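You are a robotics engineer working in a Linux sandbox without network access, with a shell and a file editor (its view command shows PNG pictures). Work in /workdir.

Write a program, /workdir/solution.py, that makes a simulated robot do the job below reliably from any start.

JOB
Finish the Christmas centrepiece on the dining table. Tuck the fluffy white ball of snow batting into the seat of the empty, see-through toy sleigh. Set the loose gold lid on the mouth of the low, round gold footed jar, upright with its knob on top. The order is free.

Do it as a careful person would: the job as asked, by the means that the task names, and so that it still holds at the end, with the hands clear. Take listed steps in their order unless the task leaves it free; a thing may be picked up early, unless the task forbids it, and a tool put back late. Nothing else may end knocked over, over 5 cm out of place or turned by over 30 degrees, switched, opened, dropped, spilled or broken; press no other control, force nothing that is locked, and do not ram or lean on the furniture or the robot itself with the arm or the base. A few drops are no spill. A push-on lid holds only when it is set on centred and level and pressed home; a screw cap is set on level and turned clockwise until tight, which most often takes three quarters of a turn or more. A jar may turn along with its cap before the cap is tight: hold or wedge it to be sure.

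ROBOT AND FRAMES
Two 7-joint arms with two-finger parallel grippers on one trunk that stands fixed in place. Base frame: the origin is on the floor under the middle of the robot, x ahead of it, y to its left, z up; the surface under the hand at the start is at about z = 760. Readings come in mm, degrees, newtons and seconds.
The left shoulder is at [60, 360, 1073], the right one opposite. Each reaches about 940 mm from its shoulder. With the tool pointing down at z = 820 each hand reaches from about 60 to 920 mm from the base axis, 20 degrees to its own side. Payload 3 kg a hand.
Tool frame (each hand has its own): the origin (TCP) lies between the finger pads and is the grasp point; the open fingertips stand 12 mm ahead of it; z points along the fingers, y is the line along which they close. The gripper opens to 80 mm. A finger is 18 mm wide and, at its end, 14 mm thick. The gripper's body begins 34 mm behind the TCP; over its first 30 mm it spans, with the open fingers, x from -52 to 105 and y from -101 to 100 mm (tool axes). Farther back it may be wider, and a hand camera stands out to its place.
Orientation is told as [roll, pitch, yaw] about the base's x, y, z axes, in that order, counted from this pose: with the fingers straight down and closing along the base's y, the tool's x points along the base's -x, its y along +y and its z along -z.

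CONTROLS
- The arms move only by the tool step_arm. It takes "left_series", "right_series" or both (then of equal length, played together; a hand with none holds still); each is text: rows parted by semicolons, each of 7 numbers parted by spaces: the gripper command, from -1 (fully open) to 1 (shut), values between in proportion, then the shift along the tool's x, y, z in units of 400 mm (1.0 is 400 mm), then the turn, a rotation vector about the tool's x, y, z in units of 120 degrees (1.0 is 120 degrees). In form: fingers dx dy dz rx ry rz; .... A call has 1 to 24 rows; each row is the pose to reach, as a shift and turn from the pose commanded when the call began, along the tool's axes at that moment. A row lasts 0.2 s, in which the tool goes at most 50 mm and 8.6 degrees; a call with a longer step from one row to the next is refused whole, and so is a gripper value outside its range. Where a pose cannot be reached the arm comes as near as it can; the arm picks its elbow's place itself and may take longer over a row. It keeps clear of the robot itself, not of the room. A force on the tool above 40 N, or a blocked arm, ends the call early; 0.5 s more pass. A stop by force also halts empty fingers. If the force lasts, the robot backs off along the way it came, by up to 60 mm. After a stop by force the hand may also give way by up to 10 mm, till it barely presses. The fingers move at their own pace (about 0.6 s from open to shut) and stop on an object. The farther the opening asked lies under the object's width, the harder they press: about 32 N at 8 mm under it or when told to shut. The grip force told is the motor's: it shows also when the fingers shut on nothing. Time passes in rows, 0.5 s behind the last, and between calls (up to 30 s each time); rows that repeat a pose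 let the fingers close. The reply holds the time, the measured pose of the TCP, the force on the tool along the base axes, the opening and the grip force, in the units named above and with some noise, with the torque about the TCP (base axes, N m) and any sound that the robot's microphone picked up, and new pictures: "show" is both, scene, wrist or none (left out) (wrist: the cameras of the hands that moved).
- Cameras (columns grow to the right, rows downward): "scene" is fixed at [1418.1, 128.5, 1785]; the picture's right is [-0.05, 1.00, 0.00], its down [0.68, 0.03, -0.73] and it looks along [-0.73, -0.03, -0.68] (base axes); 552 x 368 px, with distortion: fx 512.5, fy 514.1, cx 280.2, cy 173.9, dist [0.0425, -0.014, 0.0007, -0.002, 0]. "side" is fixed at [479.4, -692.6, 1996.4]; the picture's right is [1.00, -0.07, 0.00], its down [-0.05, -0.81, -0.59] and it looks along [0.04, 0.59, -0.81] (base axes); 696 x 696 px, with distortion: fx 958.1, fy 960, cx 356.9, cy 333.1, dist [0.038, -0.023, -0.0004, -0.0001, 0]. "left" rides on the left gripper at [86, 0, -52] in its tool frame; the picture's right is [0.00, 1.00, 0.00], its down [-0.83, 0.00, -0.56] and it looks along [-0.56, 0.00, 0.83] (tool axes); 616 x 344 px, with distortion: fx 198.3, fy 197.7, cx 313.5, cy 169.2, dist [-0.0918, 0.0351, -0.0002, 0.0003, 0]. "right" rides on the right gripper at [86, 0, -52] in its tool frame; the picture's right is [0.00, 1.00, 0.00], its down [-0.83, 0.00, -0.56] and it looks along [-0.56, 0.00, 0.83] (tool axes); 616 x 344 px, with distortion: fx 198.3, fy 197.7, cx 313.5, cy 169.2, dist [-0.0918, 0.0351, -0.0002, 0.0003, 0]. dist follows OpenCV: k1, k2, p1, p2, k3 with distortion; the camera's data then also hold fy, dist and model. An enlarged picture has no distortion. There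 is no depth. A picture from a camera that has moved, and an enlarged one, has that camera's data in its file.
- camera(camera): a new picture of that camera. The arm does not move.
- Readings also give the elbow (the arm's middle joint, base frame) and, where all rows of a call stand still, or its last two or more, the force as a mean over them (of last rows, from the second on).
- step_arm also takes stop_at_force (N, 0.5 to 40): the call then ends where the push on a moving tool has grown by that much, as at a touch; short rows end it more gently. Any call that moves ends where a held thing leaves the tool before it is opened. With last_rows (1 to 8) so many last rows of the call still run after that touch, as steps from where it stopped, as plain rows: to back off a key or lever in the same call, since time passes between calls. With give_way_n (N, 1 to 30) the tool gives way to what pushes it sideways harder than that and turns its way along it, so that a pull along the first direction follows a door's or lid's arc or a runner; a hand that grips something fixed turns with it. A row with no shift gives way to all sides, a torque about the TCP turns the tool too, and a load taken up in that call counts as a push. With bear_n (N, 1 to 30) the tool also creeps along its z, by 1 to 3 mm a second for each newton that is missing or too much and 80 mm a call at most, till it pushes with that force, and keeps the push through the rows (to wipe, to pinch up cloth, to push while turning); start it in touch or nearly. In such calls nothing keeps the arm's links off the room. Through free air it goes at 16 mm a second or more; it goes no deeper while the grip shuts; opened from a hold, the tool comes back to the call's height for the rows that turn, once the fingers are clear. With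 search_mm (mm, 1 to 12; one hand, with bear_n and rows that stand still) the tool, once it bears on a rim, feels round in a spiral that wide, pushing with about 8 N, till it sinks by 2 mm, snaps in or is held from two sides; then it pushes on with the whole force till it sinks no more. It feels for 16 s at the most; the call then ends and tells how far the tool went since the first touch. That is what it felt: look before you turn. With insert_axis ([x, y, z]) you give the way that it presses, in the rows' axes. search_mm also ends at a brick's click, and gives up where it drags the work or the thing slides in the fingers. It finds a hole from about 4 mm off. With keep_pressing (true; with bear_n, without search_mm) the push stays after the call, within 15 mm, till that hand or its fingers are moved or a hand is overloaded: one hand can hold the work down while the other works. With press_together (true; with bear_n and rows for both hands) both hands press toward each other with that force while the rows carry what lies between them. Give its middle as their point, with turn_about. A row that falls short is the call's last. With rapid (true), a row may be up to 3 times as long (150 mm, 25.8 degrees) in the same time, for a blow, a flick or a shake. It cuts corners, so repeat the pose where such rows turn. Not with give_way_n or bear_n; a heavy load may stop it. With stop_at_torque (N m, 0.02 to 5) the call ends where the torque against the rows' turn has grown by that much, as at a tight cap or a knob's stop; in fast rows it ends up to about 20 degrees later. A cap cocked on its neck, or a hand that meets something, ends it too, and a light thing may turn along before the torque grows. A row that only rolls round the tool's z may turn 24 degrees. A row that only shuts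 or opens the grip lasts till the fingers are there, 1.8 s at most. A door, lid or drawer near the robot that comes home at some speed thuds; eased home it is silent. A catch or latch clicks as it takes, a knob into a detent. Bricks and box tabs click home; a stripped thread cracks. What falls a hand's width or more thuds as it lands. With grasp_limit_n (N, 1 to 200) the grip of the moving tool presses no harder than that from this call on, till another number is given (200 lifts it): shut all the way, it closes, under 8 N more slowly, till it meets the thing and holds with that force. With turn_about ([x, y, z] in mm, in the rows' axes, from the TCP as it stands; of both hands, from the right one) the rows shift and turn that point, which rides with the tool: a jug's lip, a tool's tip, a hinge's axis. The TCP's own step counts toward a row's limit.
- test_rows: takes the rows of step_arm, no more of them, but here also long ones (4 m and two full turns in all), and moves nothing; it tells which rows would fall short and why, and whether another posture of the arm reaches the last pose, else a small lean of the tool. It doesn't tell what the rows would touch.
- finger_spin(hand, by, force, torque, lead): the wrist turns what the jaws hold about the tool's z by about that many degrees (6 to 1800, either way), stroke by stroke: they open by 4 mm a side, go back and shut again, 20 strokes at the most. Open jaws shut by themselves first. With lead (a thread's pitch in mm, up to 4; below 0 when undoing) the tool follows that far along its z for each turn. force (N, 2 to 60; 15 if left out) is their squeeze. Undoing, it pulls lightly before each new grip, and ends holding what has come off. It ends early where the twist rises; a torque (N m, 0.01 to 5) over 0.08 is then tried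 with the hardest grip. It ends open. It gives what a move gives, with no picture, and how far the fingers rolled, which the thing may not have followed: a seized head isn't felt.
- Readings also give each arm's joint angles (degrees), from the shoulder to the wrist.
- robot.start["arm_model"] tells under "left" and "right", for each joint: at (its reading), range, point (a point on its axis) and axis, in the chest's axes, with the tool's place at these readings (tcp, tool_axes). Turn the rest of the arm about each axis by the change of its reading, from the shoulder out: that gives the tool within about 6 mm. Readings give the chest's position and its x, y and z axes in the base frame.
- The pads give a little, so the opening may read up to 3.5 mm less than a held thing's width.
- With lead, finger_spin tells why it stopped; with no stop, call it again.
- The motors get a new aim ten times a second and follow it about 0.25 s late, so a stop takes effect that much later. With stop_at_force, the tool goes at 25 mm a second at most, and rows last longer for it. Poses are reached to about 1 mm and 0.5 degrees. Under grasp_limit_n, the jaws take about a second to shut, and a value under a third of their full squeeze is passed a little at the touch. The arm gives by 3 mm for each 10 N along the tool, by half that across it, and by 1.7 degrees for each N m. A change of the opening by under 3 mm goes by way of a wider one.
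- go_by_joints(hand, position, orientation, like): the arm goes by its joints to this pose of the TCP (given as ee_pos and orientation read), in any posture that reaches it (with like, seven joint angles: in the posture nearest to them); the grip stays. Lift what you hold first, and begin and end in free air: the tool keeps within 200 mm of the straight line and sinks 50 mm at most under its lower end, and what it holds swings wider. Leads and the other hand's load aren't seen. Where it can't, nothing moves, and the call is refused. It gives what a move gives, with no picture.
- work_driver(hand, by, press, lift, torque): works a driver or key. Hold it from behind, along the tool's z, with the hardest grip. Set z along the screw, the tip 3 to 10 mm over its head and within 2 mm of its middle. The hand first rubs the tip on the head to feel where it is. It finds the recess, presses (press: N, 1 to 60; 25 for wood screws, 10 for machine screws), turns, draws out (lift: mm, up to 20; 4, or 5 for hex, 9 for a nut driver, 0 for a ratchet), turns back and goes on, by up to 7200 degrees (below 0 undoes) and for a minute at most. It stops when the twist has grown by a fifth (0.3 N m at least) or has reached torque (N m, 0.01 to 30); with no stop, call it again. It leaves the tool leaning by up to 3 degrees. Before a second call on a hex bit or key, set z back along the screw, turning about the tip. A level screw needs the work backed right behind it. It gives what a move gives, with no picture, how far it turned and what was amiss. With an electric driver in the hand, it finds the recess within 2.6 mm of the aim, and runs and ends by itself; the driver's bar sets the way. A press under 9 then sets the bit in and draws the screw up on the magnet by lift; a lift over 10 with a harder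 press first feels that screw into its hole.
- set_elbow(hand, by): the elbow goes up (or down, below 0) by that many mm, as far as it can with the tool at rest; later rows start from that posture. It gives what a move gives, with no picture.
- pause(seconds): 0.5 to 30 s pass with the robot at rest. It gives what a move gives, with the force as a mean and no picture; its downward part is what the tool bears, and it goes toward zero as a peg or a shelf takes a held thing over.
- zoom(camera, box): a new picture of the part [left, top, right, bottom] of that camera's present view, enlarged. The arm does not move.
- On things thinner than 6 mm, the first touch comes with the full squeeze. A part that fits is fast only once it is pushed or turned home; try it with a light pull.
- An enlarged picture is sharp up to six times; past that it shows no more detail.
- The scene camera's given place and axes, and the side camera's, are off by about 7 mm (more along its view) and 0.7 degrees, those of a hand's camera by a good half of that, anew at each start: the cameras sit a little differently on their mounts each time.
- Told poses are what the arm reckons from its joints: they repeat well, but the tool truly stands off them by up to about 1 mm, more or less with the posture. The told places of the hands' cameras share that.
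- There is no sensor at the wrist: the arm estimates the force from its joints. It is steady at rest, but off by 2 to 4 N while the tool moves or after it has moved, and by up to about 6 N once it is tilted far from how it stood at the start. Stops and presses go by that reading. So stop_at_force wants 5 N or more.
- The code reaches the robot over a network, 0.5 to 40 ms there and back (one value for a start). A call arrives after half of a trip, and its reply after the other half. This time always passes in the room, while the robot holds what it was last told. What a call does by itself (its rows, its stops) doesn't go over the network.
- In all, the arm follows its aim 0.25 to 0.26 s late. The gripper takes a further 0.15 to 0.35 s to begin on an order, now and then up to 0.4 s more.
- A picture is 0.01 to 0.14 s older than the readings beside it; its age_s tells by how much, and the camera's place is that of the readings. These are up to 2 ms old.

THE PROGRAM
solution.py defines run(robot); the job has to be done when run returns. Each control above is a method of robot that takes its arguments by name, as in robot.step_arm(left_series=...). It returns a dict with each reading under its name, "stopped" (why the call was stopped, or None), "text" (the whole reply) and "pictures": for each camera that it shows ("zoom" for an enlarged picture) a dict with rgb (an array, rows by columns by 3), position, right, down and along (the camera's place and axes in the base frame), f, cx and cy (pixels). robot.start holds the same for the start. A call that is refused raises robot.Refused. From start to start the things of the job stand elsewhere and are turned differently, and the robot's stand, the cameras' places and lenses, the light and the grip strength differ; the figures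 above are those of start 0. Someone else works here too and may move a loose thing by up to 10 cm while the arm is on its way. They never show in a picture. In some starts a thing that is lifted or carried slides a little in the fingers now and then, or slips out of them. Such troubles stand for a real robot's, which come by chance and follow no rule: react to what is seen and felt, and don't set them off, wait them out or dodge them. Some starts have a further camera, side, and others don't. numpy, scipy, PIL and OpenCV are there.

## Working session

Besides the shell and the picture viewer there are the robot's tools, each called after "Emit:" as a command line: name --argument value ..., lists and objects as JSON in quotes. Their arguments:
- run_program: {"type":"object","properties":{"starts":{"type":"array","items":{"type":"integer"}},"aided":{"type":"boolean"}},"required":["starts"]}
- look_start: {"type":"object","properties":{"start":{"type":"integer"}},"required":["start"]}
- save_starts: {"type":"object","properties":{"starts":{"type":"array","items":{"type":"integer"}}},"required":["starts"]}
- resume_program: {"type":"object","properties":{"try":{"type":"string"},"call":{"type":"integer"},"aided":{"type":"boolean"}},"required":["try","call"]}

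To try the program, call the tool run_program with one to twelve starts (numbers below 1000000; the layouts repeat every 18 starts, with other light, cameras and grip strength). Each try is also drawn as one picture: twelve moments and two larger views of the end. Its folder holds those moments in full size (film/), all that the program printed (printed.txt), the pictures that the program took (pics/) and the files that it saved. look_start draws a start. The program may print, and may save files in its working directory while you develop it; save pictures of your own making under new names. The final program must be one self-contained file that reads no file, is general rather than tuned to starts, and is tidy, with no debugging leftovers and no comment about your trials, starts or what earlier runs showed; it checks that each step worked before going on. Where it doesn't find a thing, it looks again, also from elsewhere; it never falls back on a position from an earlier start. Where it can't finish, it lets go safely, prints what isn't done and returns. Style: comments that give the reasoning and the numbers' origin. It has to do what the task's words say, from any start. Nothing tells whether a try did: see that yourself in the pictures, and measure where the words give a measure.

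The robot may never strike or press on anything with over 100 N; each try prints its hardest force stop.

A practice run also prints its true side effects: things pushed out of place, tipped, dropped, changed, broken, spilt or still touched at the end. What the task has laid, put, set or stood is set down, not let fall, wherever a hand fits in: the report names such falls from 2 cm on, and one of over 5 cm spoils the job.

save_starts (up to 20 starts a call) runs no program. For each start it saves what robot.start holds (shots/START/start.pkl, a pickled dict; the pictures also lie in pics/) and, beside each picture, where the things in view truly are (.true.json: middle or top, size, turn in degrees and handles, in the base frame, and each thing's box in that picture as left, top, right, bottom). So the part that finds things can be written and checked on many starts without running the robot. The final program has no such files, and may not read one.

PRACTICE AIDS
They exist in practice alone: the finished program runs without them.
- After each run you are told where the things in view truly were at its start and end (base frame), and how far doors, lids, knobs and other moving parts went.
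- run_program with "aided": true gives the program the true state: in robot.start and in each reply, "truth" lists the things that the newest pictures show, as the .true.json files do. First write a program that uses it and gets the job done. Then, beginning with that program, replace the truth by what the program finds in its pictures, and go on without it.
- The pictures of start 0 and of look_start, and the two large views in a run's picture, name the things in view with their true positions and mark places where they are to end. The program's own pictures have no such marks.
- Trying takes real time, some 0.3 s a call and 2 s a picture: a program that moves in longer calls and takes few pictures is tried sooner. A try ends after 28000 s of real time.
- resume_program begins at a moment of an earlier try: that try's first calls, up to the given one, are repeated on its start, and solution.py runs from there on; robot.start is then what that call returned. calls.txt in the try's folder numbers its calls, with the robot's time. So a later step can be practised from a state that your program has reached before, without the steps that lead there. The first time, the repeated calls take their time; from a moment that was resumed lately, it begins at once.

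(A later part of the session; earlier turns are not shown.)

View /workdir/runs/009_start6/film.png

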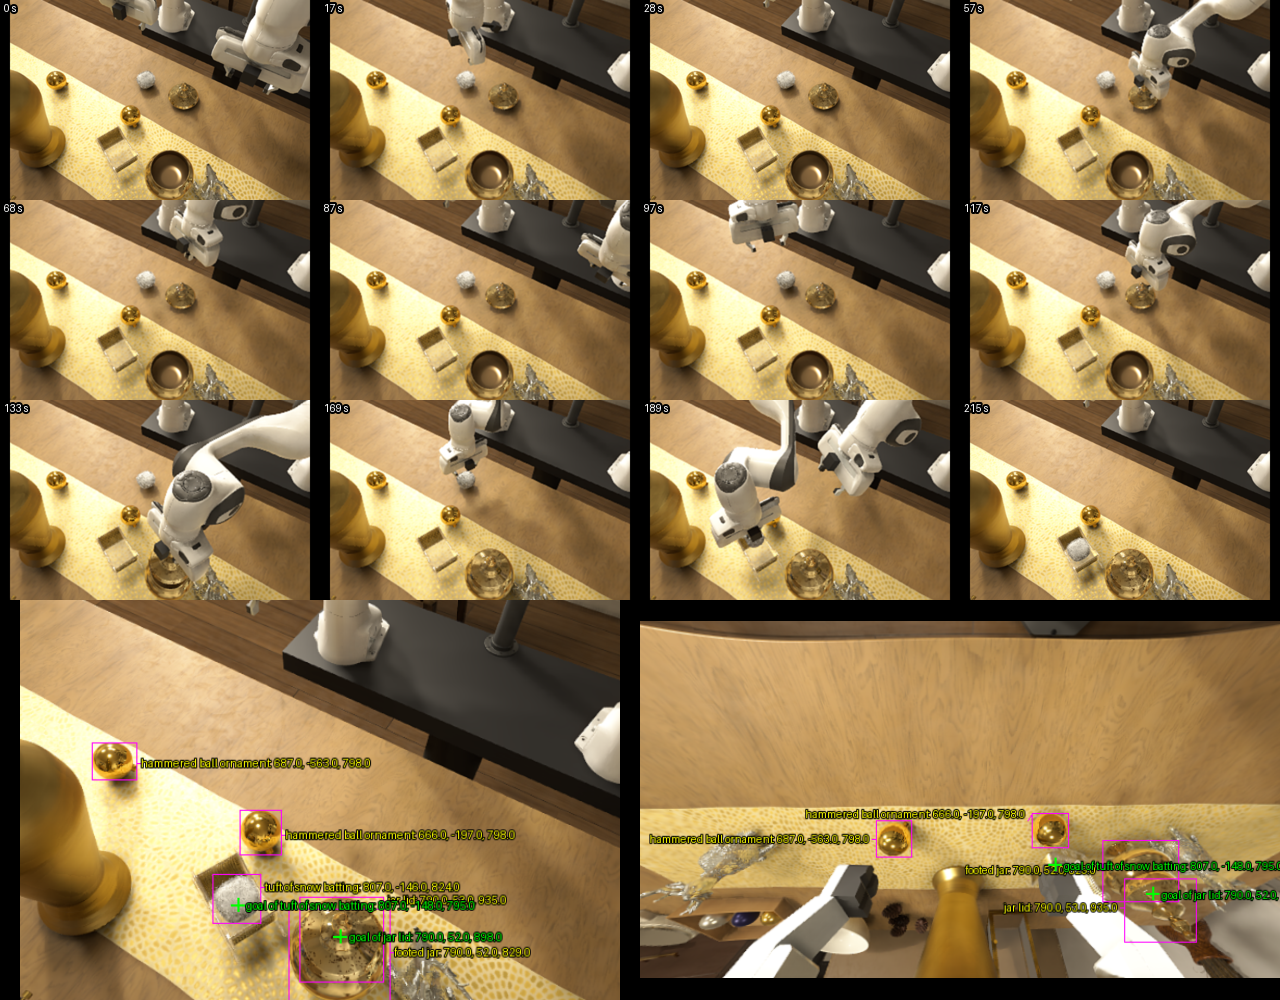

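```bash
cd /workdir/dev; ls; cat build.py; wc -l v*.py; cat v1_view.py
```

```text
005_start0.cal
005_start17.cal
005_start6.cal
006_start1.cal
006_start12.cal
006_start13.cal
006_start14.cal
006_start15.cal
006_start2.cal
006_start3.cal
006_start4.cal
006_start5.cal
006_start7.cal
006_start8.cal
006_start9.cal
base.py
build.py
cal0.py
cal5.pkl
collect.py
common.py
data.py
ed.py
learn.py
meas.py
meas2.py
pics.py
stats.py
sum.sh
t_cal.py
t_fine.py
t_hand.py
t_plug.py
t_ring.py
t_search.py
t_tuft.py
t_v.py
t_w.py
v1_view.py
v2_shapes.py
v3_control.py
viz.py
import sys,re
dev='dev' in sys.argv
parts=[open(f'/workdir/dev/{f}.py').read() for f in ('v1_view','v2_shapes','v3_control')]
parts=[re.sub(r'(?m)^from v\d_\w+ import \*  #DEV\n','',p).strip('\n') for p in parts]
s='\n\n\n'.join(parts)+'\n'
if dev:
    s=s.replace("def log(*a): pass  #DEV","import builtins\n_F=[]\ndef log(*a):\n    if not _F: _F.append(open('out.txt','w',buffering=1)); np.set_printoptions(suppress=True)\n    builtins.print(*a,file=_F[0])\ndef print(*a): builtins.print(*[str(x)[:200] for x in a]); log('##',*a)")
    for extra in sys.argv[2:]: s+='\n'+open(extra).read()
else:
    s=''.join(l for l in s.splitlines(True) if '#DEV' not in l)
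open('/workdir/solution.py','w').write(s);compile(s,'s','exec');print(len(s.splitlines()),'lines')
  207 v1_view.py
  341 v2_shapes.py
  553 v3_control.py
   15 viz.py
 1116 total
"""Finish the centrepiece: set the gold lid on its jar, tuck the batting into the sleigh.

Both hands first survey the table. The cloth runner's pattern calibrates the cameras, and
models of the things are then fitted to the pictures. Each thing is looked at again just
before it is touched, and while one hand sets a thing down the other watches from the side.
Whatever does not look or feel as it should raises a Setback: the hand then puts back what it
holds, and the step begins anew with fresh pictures.

Lengths are in mm, angles in degrees and forces in newtons, in the base frame.
"""
import itertools
from dataclasses import dataclass
from typing import Callable

import cv2
import numpy as np
from scipy.optimize import least_squares
from scipy.spatial.transform import Rotation

TABLE_Z = 760.0   # height of the table top, as given for the robot's stand
RUNNER_Z = 762.0  # the cloth runner on it is 2 mm thick
WORK_AREA = (120, 940, -520, 520)    # x and y ranges that the hands can work in
SEEN_AREA = (100, 1050, -550, 550)   # what the survey's pictures cover
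SIDES = {"left": 1, "right": -1}
UP = np.array([0.0, 0.0, 1.0])


def log(*a): pass  #DEV
def turned(angles):
    """Rotation matrix (or matrices) of turns about the base's x, y and z, in degrees."""
    return Rotation.from_euler("xyz", angles, degrees=True).as_matrix()


def heading(degrees):
    """Level unit vector(s) at that angle from the base's x."""
    a = np.radians(degrees)
    return np.stack([np.cos(a), np.sin(a), np.zeros_like(a)], -1)


def level_grid(area, step, z):
    """Points that cover area = (x0, x1, y0, y1) at one height; rows run along x."""
    xs, ys = np.arange(area[0], area[1], step), np.arange(area[2], area[3], step)
    return np.stack(np.broadcast_arrays(xs[:, None], ys[None, :], float(z)), -1)


def blurred(image, sigma):
    return cv2.GaussianBlur(image, (0, 0), sigma)


# --------------------------------------------------------------------------------------
# Pictures and their geometry
# --------------------------------------------------------------------------------------

class View:
    """A picture with its camera. Pixel i covers the coordinates from i to i + 1."""

    def __init__(self, camera, picture, mount_error):
        self.camera, self.picture = camera, picture
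        self.focal = np.array([picture["f"], picture.get("fy", picture["f"])])
        self.centre = np.array([picture["cx"], picture["cy"]])
        self.dist = np.array(picture.get("dist", np.zeros(5)), float)
        self.size = np.array(picture["rgb"].shape[1::-1])
        # In logarithms, brightness and colour cast are mere offsets. The 12 grey levels
        # added keep the grain of dark parts from being blown up.
        self.log = np.log(picture["rgb"].astype(np.float32) + 12)
        self.edge_fields = {}
        self.remount(mount_error)

    def remount(self, error):
        """Correct the told pose by a shift (mm) and turn (degrees) in the camera's axes."""
        told = np.array([self.picture[axis] for axis in ("right", "down", "along")]).T
        self.eye = self.picture["position"] + told @ error[:3]
        self.axes = told @ turned(error[3:])

    def project(self, points):
        """Pixels of points; those beside or behind the camera land outside the picture."""
        local = (points - self.eye) @ self.axes
        depth = np.maximum(local[..., 2], 1e-3)
        x, y = local[..., 0] / depth, local[..., 1] / depth
        k1, k2, p1, p2, k3 = self.dist
        r2 = x * x + y * y
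        gain = 1 + r2 * (k1 + r2 * (k2 + r2 * k3))
        bent = np.stack([x * gain + 2 * p1 * x * y + p2 * (r2 + 2 * x * x),
                         y * gain + 2 * p2 * x * y + p1 * (r2 + 2 * y * y)], -1)
        pixels = bent * self.focal + self.centre
        # Past 63 degrees off the axis the lens polynomial may fold back into the picture.
        pixels[r2 > 4] = -1000
        return pixels

    def on_level(self, pixels, z):
        """Where the rays through these pixels meet the level plane at height z."""
        bent = ((pixels - self.centre) / self.focal).reshape(-1, 1, 2)
        straight = cv2.undistortPoints(bent, np.eye(3), self.dist).reshape(-1, 2)
        rays = straight @ self.axes[:, :2].T + self.axes[:, 2]
        return self.eye + rays * ((z - self.eye[2]) / rays[:, 2:])

    def holds(self, pixels):
        return np.all((pixels > 1) & (pixels < self.size - 1), -1)

    def pixels_per_mm(self, point):
        return self.focal[0] / np.linalg.norm(point - self.eye)

    def aim(self):
        """The spot of the table in the middle of the picture."""
        return self.on_level(self.size / 2, TABLE_Z)[0]

    def edge_field(self, sigma):
        """Edges at a blur of sigma pixels, as vectors at twice the gradient's angle.

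        Doubling the angle drops the edge's sign, which on mirror gold and on clear plastic
        depends on what is reflected or lies behind. Dividing by the contrast nearby makes a
        faint clean edge count like a strong one (length near 1), whatever the light.
        """
        sigma = round(max(sigma, 0.7), 1)
        if sigma not in self.edge_fields:
            # The runner's pattern lies mostly in the blue channel, so that gets less weight.
            smooth = blurred(self.log, sigma) * np.float32([1, 1, 0.3])
            gx, gy = (cv2.Scharr(smooth, -1, *d, scale=sigma / 32) for d in ((1, 0), (0, 1)))
            xx, yy, xy = (gx * gx).sum(-1), (gy * gy).sum(-1), (gx * gy).sum(-1)
            # Slopes under 0.015 are grain, of the sensor or of the wood.
            contrast = 0.5 * (xx + yy + blurred(xx + yy, 2.5 * sigma)) + 0.015 ** 2
            self.edge_fields[sigma] = np.dstack([xx - yy, 2 * xy]) / contrast[..., None]
        return self.edge_fields[sigma]


def sample(image, pixels):
    """Values of an image at a 2-D array of pixels; zero outside it."""
    return cv2.remap(image, (pixels - 0.5).astype(np.float32), None, cv2.INTER_LINEAR)


# --------------------------------------------------------------------------------------
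# Calibration of the camera mounts on the runner's pattern
# --------------------------------------------------------------------------------------

def pattern_matches(views):
    """Find the same bits of cloth in pairs of views: a list of (a, b, pixels, pixels)."""
    step = 1.5   # mm a cell; the pattern's spots are 5 to 10 mm across
    half = 16    # a patch of 50 mm holds enough spots to be one of a kind
    slack = 24   # 36 mm: three times what 7 mm and 0.7 degrees make on the table
    grid = level_grid(SEEN_AREA, step, RUNNER_Z)
    edge = half + slack
    cells = list(itertools.product(*(range(edge, n - edge, half) for n in grid.shape[:2])))

    def window(image, cell, radius):
        return image[cell[0] - radius:cell[0] + radius + 1,
                     cell[1] - radius:cell[1] + radius + 1]

    maps, patterned = [], []
    for view in views:
        pixels = view.project(grid)
        blue, seen = sample(view.log[..., 2], pixels), view.holds(pixels)
        spots = np.clip(blurred(blue, 0.7) - blurred(blue, 3.5), -0.3, 0.3)
        maps.append(spots)
        # The cloth's contrast is 0.03 or more. Wood grain (under 0.015) is left out, since
        # it lies at another height.
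        patterned.append({c for c in cells if window(seen, c, half + 4).all()
                          and np.percentile(np.abs(window(spots, c, half)), 35) > 0.015})

    matches = []
    for a, b in itertools.combinations(range(len(views)), 2):
        here, there = [], []
        for cell in sorted(patterned[a] & patterned[b]):
            likeness = cv2.matchTemplate(window(maps[b], cell, edge),
                                         window(maps[a], cell, half), cv2.TM_CCOEFF_NORMED)
            peak = np.array(np.unravel_index(likeness.argmax(), likeness.shape))
            if likeness.max() < 0.75 or np.abs(peak - slack).max() == slack:
                continue
            top = window(likeness, peak, 1)
            # The vertex of a parabola through the peak gives the fraction of a cell.
            fraction = [(p - r) / (2 * (p - 2 * q + r)) for p, q, r in (top[:, 1], top[1])]
            here.append(grid[cell])
            there.append(grid[cell] + np.append(peak - slack + fraction, 0) * step)
        if len(here) >= 4:
            matches.append((views[a], views[b], views[a].project(np.array(here)),
                            views[b].project(np.array(there))))
    return matches


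def calibrate(views):
    """Mount errors of the cameras that make all these views agree on the cloth.

    A hand camera is told 4 mm off, as much as the lid has play in the jar. The error turns
    with the hand while the cloth stays, so views at several hand turns reveal it. Returns
    the errors of those cameras whose matches are many and agree to 1 mm afterwards.
    """
    matches = pattern_matches(views)
    names = sorted({view.camera for view in views})
    spread = np.array([[4] * 3 + [0.4] * 3 if name in SIDES else [7] * 3 + [0.7] * 3
                       for name in names])  # as stated for the cameras

    def gaps(errors):
        for view in views:
            view.remount(errors[names.index(view.camera)])
        return [(a.on_level(pa, RUNNER_Z) - b.on_level(pb, RUNNER_Z))[:, :2].ravel()
                for a, b, pa, pb in matches]

    def misfit(scaled):
        return np.concatenate(gaps(scaled.reshape(-1, 6) * spread) + [0.5 * scaled])

    solved = least_squares(misfit, np.zeros(spread.size), loss="soft_l1", f_scale=0.5)
    errors = solved.x.reshape(-1, 6) * spread
    agreeing = dict.fromkeys(names, 0)
    for (a, b, _, _), gap in zip(matches, gaps(errors)):
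        for name in {a.camera, b.camera}:
            agreeing[name] += np.sum(np.hypot(gap[::2], gap[1::2]) < 1)
    log(agreeing, np.median(np.abs(solved.fun)).round(2), len(solved.fun)//2, errors.round(1).tolist())  #DEV
    return {name: error for name, error in zip(names, errors) if agreeing[name] >= 30}
```

```bash
cd /workdir/dev; cat v2_shapes.py
```

```text
from v1_view import *  #DEV
# --------------------------------------------------------------------------------------
# The shapes of lid, jar and sleigh (mm, measured in calibrated close-ups)
# --------------------------------------------------------------------------------------

@dataclass(frozen=True, eq=False)
class Shape:
    """Edges as (points, tangents) in the thing's own frame, whose origin is under its foot."""
    name: str
    outline: Callable  # the edges that show from a given eye point
    level_edges: tuple  # level ones that show from anywhere above, to search the table with
    bulk: tuple  # upright cylinders (x, radius, height) that hold it, for the hand to avoid
    floor: float  # the z that it stands on
    middle: float  # height to aim a camera at
    round: bool


def joined(edges):
    return tuple(np.concatenate(part) for part in zip(*edges))


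def ring(radius, height, count):
    angles = np.arange(count) * 360 / count
    return radius * heading(angles) + height * UP, heading(angles + 90)


def line(corners, spacing=7.0):
    corners = np.array(corners, float)
    pieces = []
    for start, run in zip(corners, np.diff(corners, axis=0)):
        length = np.linalg.norm(run)
        count = max(1, round(length / spacing))
        pieces.append((start + np.outer((np.arange(count) + 0.5) / count, run),
                       np.tile(run / length, (count, 1))))
    return joined(pieces)


def turned_outline(profile, creases):
    """The outline function of a round body; its profile lists (radius, height) upward."""
    profile = np.array(profile, float)
    slopes = np.diff(profile, axis=0)
    normals = slopes[:, ::-1] * [1, -1]
    wall, wall_slope = line(profile, 3.0)
    wall_normal = wall_slope[:, ::-1] * [1, -1]

    def outline(eye):
        edges = list(creases)
        # A corner of the profile is an edge where one of its faces shows and the other not.
        for corner, below, above in zip(profile[1:-1], normals, normals[1:]):
            points, tangents = ring(*corner, count=max(8, int(corner[0])))
            sight = np.column_stack([points[:, :2] @ eye[:2] / corner[0],
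                                     np.full(len(points), eye[2])]) - corner
            grazed = (sight @ below) * (sight @ above) < 0
            edges.append((points[grazed], tangents[grazed]))
        # The line of sight grazes each cone at two angles, one to either side.
        cosine = (((wall - [0, eye[2]]) * wall_normal).sum(1)
                  / (wall_normal[:, 0] * np.hypot(*eye[:2]) + 1e-6))
        at, slope, cosine = (a[np.abs(cosine) < 1] for a in (wall, wall_slope, cosine))
        for sign in (1, -1):
            out = heading(np.degrees(np.arctan2(eye[1], eye[0]) + sign * np.arccos(cosine)))
            edges.append((out * at[:, :1] + UP * at[:, 1:],
                          out * slope[:, :1] + UP * slope[:, 1:]))
        # An edge is hidden if its way to the eye passes more than 1 mm inside the body.
        points, tangents = joined(edges)
        toward = (eye - points) / np.linalg.norm(eye - points, axis=1, keepdims=True)
        way = points + np.arange(4, 170, 4)[:, None, None] * toward
        body = np.interp(way[..., 2], profile[:, 1], profile[:, 0], left=0, right=0)
        shown = (np.hypot(way[..., 0], way[..., 1]) > body - 1).all(0)
        return points[shown], tangents[shown]

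    return outline


MOUTH_HEIGHT = 133.0
SEATED_HEIGHT = 120.0  # the lid's plug (radius 55) sinks 13 mm into the mouth (radius 58.5)
KNOB_HEIGHT = 80.0     # gripped here, the pads cover the bulb and their tips clear the cone
KNOB_WIDTH = 29.5
SEAT_HEIGHT = 33.0     # the seat is 87 mm long and 78 mm wide; its side walls are 35 mm high

LID = Shape(
    "lid",
    turned_outline([(0, 0), (54, 0.1), (55, 12.5), (60, 13), (64.5, 18.5), (58, 27), (26, 46),
                    (31, 53.5), (21, 63), (10, 68), (10, 72), (15, 79.5), (14, 87), (6.5, 94),
                    (8, 100), (4.5, 106.5), (0, 107)],
                   creases=[ring(64.5, 18.5, 48), ring(58, 27, 48), ring(31, 53.5, 24),
                            ring(15, 79.5, 16), ring(4.5, 106.5, 8)]),
    joined([ring(64.5, 18.5, 48), ring(31, 53.5, 12)]),
    bulk=((0, 65, 40), (0, 31, 107)), floor=TABLE_Z, middle=45, round=True)

JAR = Shape(
    "jar",
    turned_outline([(62, 40), (72, 50), (78, 59), (80.5, 66), (81.5, 73), (80.5, 80), (78, 87),
                    (72, 97), (61, 107), (61, 132.9), (0, 133)],
                   creases=[ring(58.5, MOUTH_HEIGHT, 96)]),
    joined([ring(58.5, MOUTH_HEIGHT, 48), ring(81, 72, 24)]),
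    bulk=((0, 82, 107), (0, 61, 133)), floor=RUNNER_Z, middle=110, round=True)

# The sleigh's x points to its front. The gold mesh panels at its two ends and the rails along
# its sides are what shows; the clear runners hardly do. Curves list (x, height).
PANEL_EDGES = [line([(x, -38, z), (x, 38, z)])
               for x, z in ((67, 87), (39.5, 32), (-48, 34), (-80.5, 132))]
SIDE_CURVES = (
    [(-70, 125), (-57, 107), (-45, 86), (-33, 71), (-20, 63), (0, 58), (20, 59), (40, 68),
     (60, 80)],
    [(65, 80), (61, 60), (56, 42)],
    [(-73, 115), (-70, 90), (-69, 60), (-62, 38)])
SLEIGH_EDGES = joined(PANEL_EDGES + [line([(x, y, z) for x, z in curve])
                                     for curve in SIDE_CURVES for y in (-41, 41)])
SLEIGH = Shape(
    "sleigh", lambda eye: SLEIGH_EDGES,
    joined(PANEL_EDGES + [line([(-25, y, 61), (35, y, 61)]) for y in (-41, 41)]),
    bulk=((-50, 65, 138), (50, 65, 93)), floor=RUNNER_Z, middle=65, round=False)


# --------------------------------------------------------------------------------------
# Finding shapes in pictures. A pose is (x, y, z, tilt about x, tilt about y, yaw).
# --------------------------------------------------------------------------------------

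SOFT, SHARP = 1.6, 1.2  # blur (mm) of the edges while scanning in 2 mm steps, and at the end
# A shape that is there matches by 0.45 to 1, clutter and other gold things by 0.3 at most.
SHAPE_SEEN = 0.36


def attitude(poses):
    """Rotation of a pose: the thing is turned by its yaw first and then tilted."""
    return Rotation.from_euler("zyx", poses[..., :2:-1], degrees=True).as_matrix()


def alignment(field, directions):
    """Near 1 where an edge runs along these picture directions, -1 across, 0 in clutter."""
    du, dv = directions[..., 0], directions[..., 1]
    return -(field[..., 0] * (du * du - dv * dv) + field[..., 1] * 2 * du * dv) / (
        du * du + dv * dv + 1e-12)


def match(shape, views, poses, blur):
    """How well the shape's edges lie on the pictures' edges, for poses near the first one."""
    total, count = np.zeros(len(poses)), 0.0
    turns = attitude(poses)
    for view in views:
        points, tangents = shape.outline((view.eye - poses[0, :3]) @ turns[0])
        placed = points @ turns.transpose(0, 2, 1) + poses[:, None, :3]
        pixels = view.project(placed)
        share = view.holds(pixels[0]).mean()
        if share < 0.3:
            continue
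        directions = view.project(placed[0] + tangents @ turns[0].T) - pixels[0]
        sigma = blur * view.pixels_per_mm(placed[0].mean(0))
        # A view too coarse to resolve this blur counts for less.
        weight = min(1.0, sigma / 1.5) ** 2
        total += weight * alignment(sample(view.edge_field(sigma), pixels), directions).mean(1)
        count += weight * share
    return total / max(count, 0.2)


def offsets(free, values):
    """Every combination of these values on the free entries of a pose, no change first."""
    steps = np.zeros((len(values) ** len(free) + 1, 6))
    steps[1:, free] = list(itertools.product(values, repeat=len(free)))
    return steps


def best_pose(shape, views, trials, free):
    """The best pose near any of the trials, changing only its free entries, and its match.

    Parallel edges 6 mm apart make side peaks, so the four best distinct trials are each
    climbed from. One degree moves an edge by about 1 mm on these things, so one step size
    serves for shifts and turns alike.
    """
    scores = np.concatenate([match(shape, views, np.vstack([trials[0], batch]), SOFT)[1:]
                             for batch in np.array_split(trials, 1 + len(trials) // 500)])
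    results = []
    for _ in range(4):
        pose = trials[scores.argmax()]
        scores[np.abs(trials - pose).max(1) < 4] = -1
        for step in (1.0, 0.5, 0.2):
            for _ in range(12):
                around = pose + offsets(free, (-step, 0, step))
                matches = match(shape, views, around, SHARP)
                pose = around[matches.argmax()]
                if matches.argmax() == 0:
                    break
        results.append((pose, matches.max()))
    return max(results, key=lambda result: result[1])


def fit(shape, views, pose, reach=8):
    """Pose and match of a standing thing within about reach mm of the given pose."""
    trials = pose + offsets([0, 1], np.arange(-reach, reach + 1, 2))
    return best_pose(shape, views, trials, [0, 1] if shape.round else [0, 1, 5])


def fit_held_lid(views, tcp, axes):
    """Pose and match of the lid as it hangs by its knob from a tool at that pose.

    The knob stays between the pads. It can swing either way there, slide across their 18 mm,
    and slide down until its top leaves them.
    """
    slides = np.array([axes @ [x, 0, z] for x in np.arange(-10, 11, 2.5)
                       for z in np.arange(-5, 31, 2.5)])
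    trials = [np.r_[tcp - KNOB_HEIGHT * UP, 0, 0, 0]]
    for swing in offsets([3, 4], np.arange(-10, 11, 2.5))[1:]:
        feet = tcp - attitude(swing) @ UP * KNOB_HEIGHT + slides
        trials += [np.r_[foot, swing[3:]] for foot in feet]
    return best_pose(LID, views, np.array(trials), [0, 1, 2, 3, 4])


def fit_lid_on_jar(views, jar):
    """Pose and match of the lid if it lies on the jar, be it seated or cocked on the rim."""
    seated = jar + np.r_[SEATED_HEIGHT * UP, 0, 0, 0]
    # The lid's rings also fit an empty jar's. But that matches by over 0.7 itself, and by
    # under 0.4 with its rim covered.
    if fit(JAR, views, jar)[1] > 0.6:
        return seated, 0.0
    trials = [seated]
    # Off centre, the plug rides up on the rim at that side and the other side sinks.
    for out in heading(np.arange(0, 360, 15)):
        trials += [seated + np.r_[shift * out + rise * UP, tilt * out[1], -tilt * out[0], 0]
                   for shift in np.arange(0, 25, 3) for rise in np.arange(-3, 16, 3)
                   for tilt in np.arange(0, 19, 3)]
    return best_pose(LID, views, np.array(trials), [0, 1, 2, 3, 4])


def search(shape, views):
    """The likeliest pose of the shape standing anywhere on the table, and its match."""
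    step, blur, turn = 4.0, 3.0, 7.5
    points, tangents = shape.level_edges
    ways = heading(np.arange(0, 180, turn)).astype(np.float32)

    # Level edges look the same wherever the thing stands. So map once, for each height and
    # direction, where the views agree on an edge; a pose's score is a sum of shifted maps.
    maps = {}
    for height in np.unique(points[:, 2]):
        grid = level_grid(SEEN_AREA, step, shape.floor + height)
        total = np.zeros((len(ways),) + grid.shape[:2], np.float32)
        count = np.zeros(grid.shape[:2], np.float32)
        for view in views:
            pixels = view.project(grid)
            seen = view.holds(pixels)
            field = sample(view.edge_field(blur * view.pixels_per_mm(view.aim())), pixels)
            spans = np.float32([view.project(grid[seen] + axis) - pixels[seen]
                                for axis in np.eye(3)[:2]])
            total[:, seen] += alignment(field[seen], np.tensordot(ways[:, :2], spans, 1))
            count += seen
        maps[height] = total / np.sqrt(count + 1)

    yaws = np.arange(0, turn if shape.round else 360, turn)
    angles = np.degrees(np.arctan2(tangents[:, 1], tangents[:, 0]))
    scores = np.zeros((len(yaws),) + grid.shape[:2], np.float32)
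    for score, yaw in zip(scores, yaws):
        cells = np.rint(points @ turned([0, 0, yaw]).T / step).astype(int)[:, :2]
        for cell, height, angle in zip(cells, points[:, 2], angles + yaw):
            score += np.roll(maps[height][round(angle / turn) % len(ways)], -cell, (0, 1))

    # Few edges make false peaks, so the whole outline has the last word.
    fits = [fit(shape, views, np.r_[grid[i, j, :2], shape.floor, 0, 0,
                                    yaws[scores[:, i, j].argmax()]])
            for i, j in peaks(scores.max(0), 6)]
    return max(fits, key=lambda result: result[1])


def peaks(score, count):
    """Cells of the highest local maxima of a map."""
    cells = np.argwhere(score == cv2.dilate(score, np.ones((9, 9))))
    return cells[np.argsort(-score[tuple(cells.T)])[:count]]


# --------------------------------------------------------------------------------------
# Finding the batting. It has no clean edges, but it is white among brown, yellow and gold.
# --------------------------------------------------------------------------------------

BATTING_MIDDLE = 29.0  # it is a rounded block, 58 mm high and 70 mm across its flats
BATTING_SEEN = 0.38    # it matches by 0.45 or more; the silver deer and glints by 0.3 at most


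def whiteness(view, point):
    """Log of blue over red, smoothed over the fibres: about 0.7 more on white than on wood."""
    return blurred(view.log[..., 2] - view.log[..., 0], max(0.7, 2 * view.pixels_per_mm(point)))


def batting_match(views, middles):
    """From 0 to 1: how far all views show a white ball with a darker colour all round it."""
    total, count = np.zeros(len(middles)), np.zeros(len(middles))
    cosines, sines, _ = heading(np.arange(0, 360, 22.5)).T[..., None]
    for view in views:
        sight = middles - view.eye
        across = np.cross(sight, view.axes[:, 1])
        across, along = (a[:, None] / np.linalg.norm(a, axis=1)[:, None, None]
                         for a in (across, np.cross(sight, across)))
        spokes = cosines * across + sines * along
        white = whiteness(view, view.aim())
        # From any side its outline, fibres and all, lies 30 to 44 mm from its middle.
        pixels = [view.project(middles[:, None] + radius * spokes) for radius in (8, 28, 49)]
        core, inside, outside = (sample(white, ring_pixels) for ring_pixels in pixels)
        seen = view.holds(pixels[2]).all(1)
        total += seen * np.tanh((np.minimum(core, inside) - outside) / 0.4).mean(1)
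        count += seen
    # A place that only one or two of many views show is trusted less.
    return total / (count + 0.15 * len(views))


def fit_batting(views, middle, reach, free=(0, 1)):
    """The batting's middle within reach mm of the given one along the free axes; its match."""
    middles = middle + offsets(list(free), np.linspace(-reach, reach, 17))[1:, :3]
    scores = batting_match(views, middles)
    # The match has a flat top, so take the middle of that top.
    return middles[scores >= scores.max() - 0.03].mean(0), scores.max()


def search_batting(views):
    """Its likeliest middle, on the table or lying on other things, and its match."""
    fits = []
    for rise in (0, 45, 90):
        grid = level_grid(WORK_AREA, 8.0, TABLE_Z + BATTING_MIDDLE + rise)
        scores = batting_match(views, grid.reshape(-1, 3))
        fits.append(fit_batting(views, grid.reshape(-1, 3)[scores.argmax()], 32, (0, 1, 2)))
    middle, score = max(fits, key=lambda result: result[1])
    log('batting', [(m.round(1).tolist(), round(float(s), 2)) for m, s in fits])  #DEV
    # Its height is seen to only about 8 mm; near the table, the table tells it better.
    if middle[2] < TABLE_Z + BATTING_MIDDLE + 15:
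        return fit_batting(views, np.r_[middle[:2], TABLE_Z + BATTING_MIDDLE], 24)
    return middle, score


def batting_footprint(view, middle):
    """The points (x, y) that it covers in a view from above; None if it is not there."""
    x, y = middle[:2]
    grid = level_grid((x - 75, x + 75, y - 75, y + 75), 1.0, middle[2] + 5)
    white = sample(whiteness(view, middle), view.project(grid))
    radius = np.hypot(grid[..., 0] - x, grid[..., 1] - y)
    inside, outside = np.median(white[radius < 22]), np.median(white[radius > 55])
    # Opening the mask cuts off stray fibres and thin white things next to it.
    _, labels = cv2.connectedComponents(cv2.morphologyEx(
        np.uint8(white > (inside + outside) / 2), cv2.MORPH_OPEN,
        cv2.getStructuringElement(cv2.MORPH_ELLIPSE, (25, 25))))
    blob = labels == labels[75, 75]
    # With its fibres it covers 5200 square mm lying flat, and some 4000 on its side.
    log('footprint', round(inside - outside, 2), blob.sum())  #DEV
    if inside - outside < 0.15 or not labels[75, 75] or not 2500 < blob.sum() < 8000:
        return None
    return grid[blob][:, :2]
```

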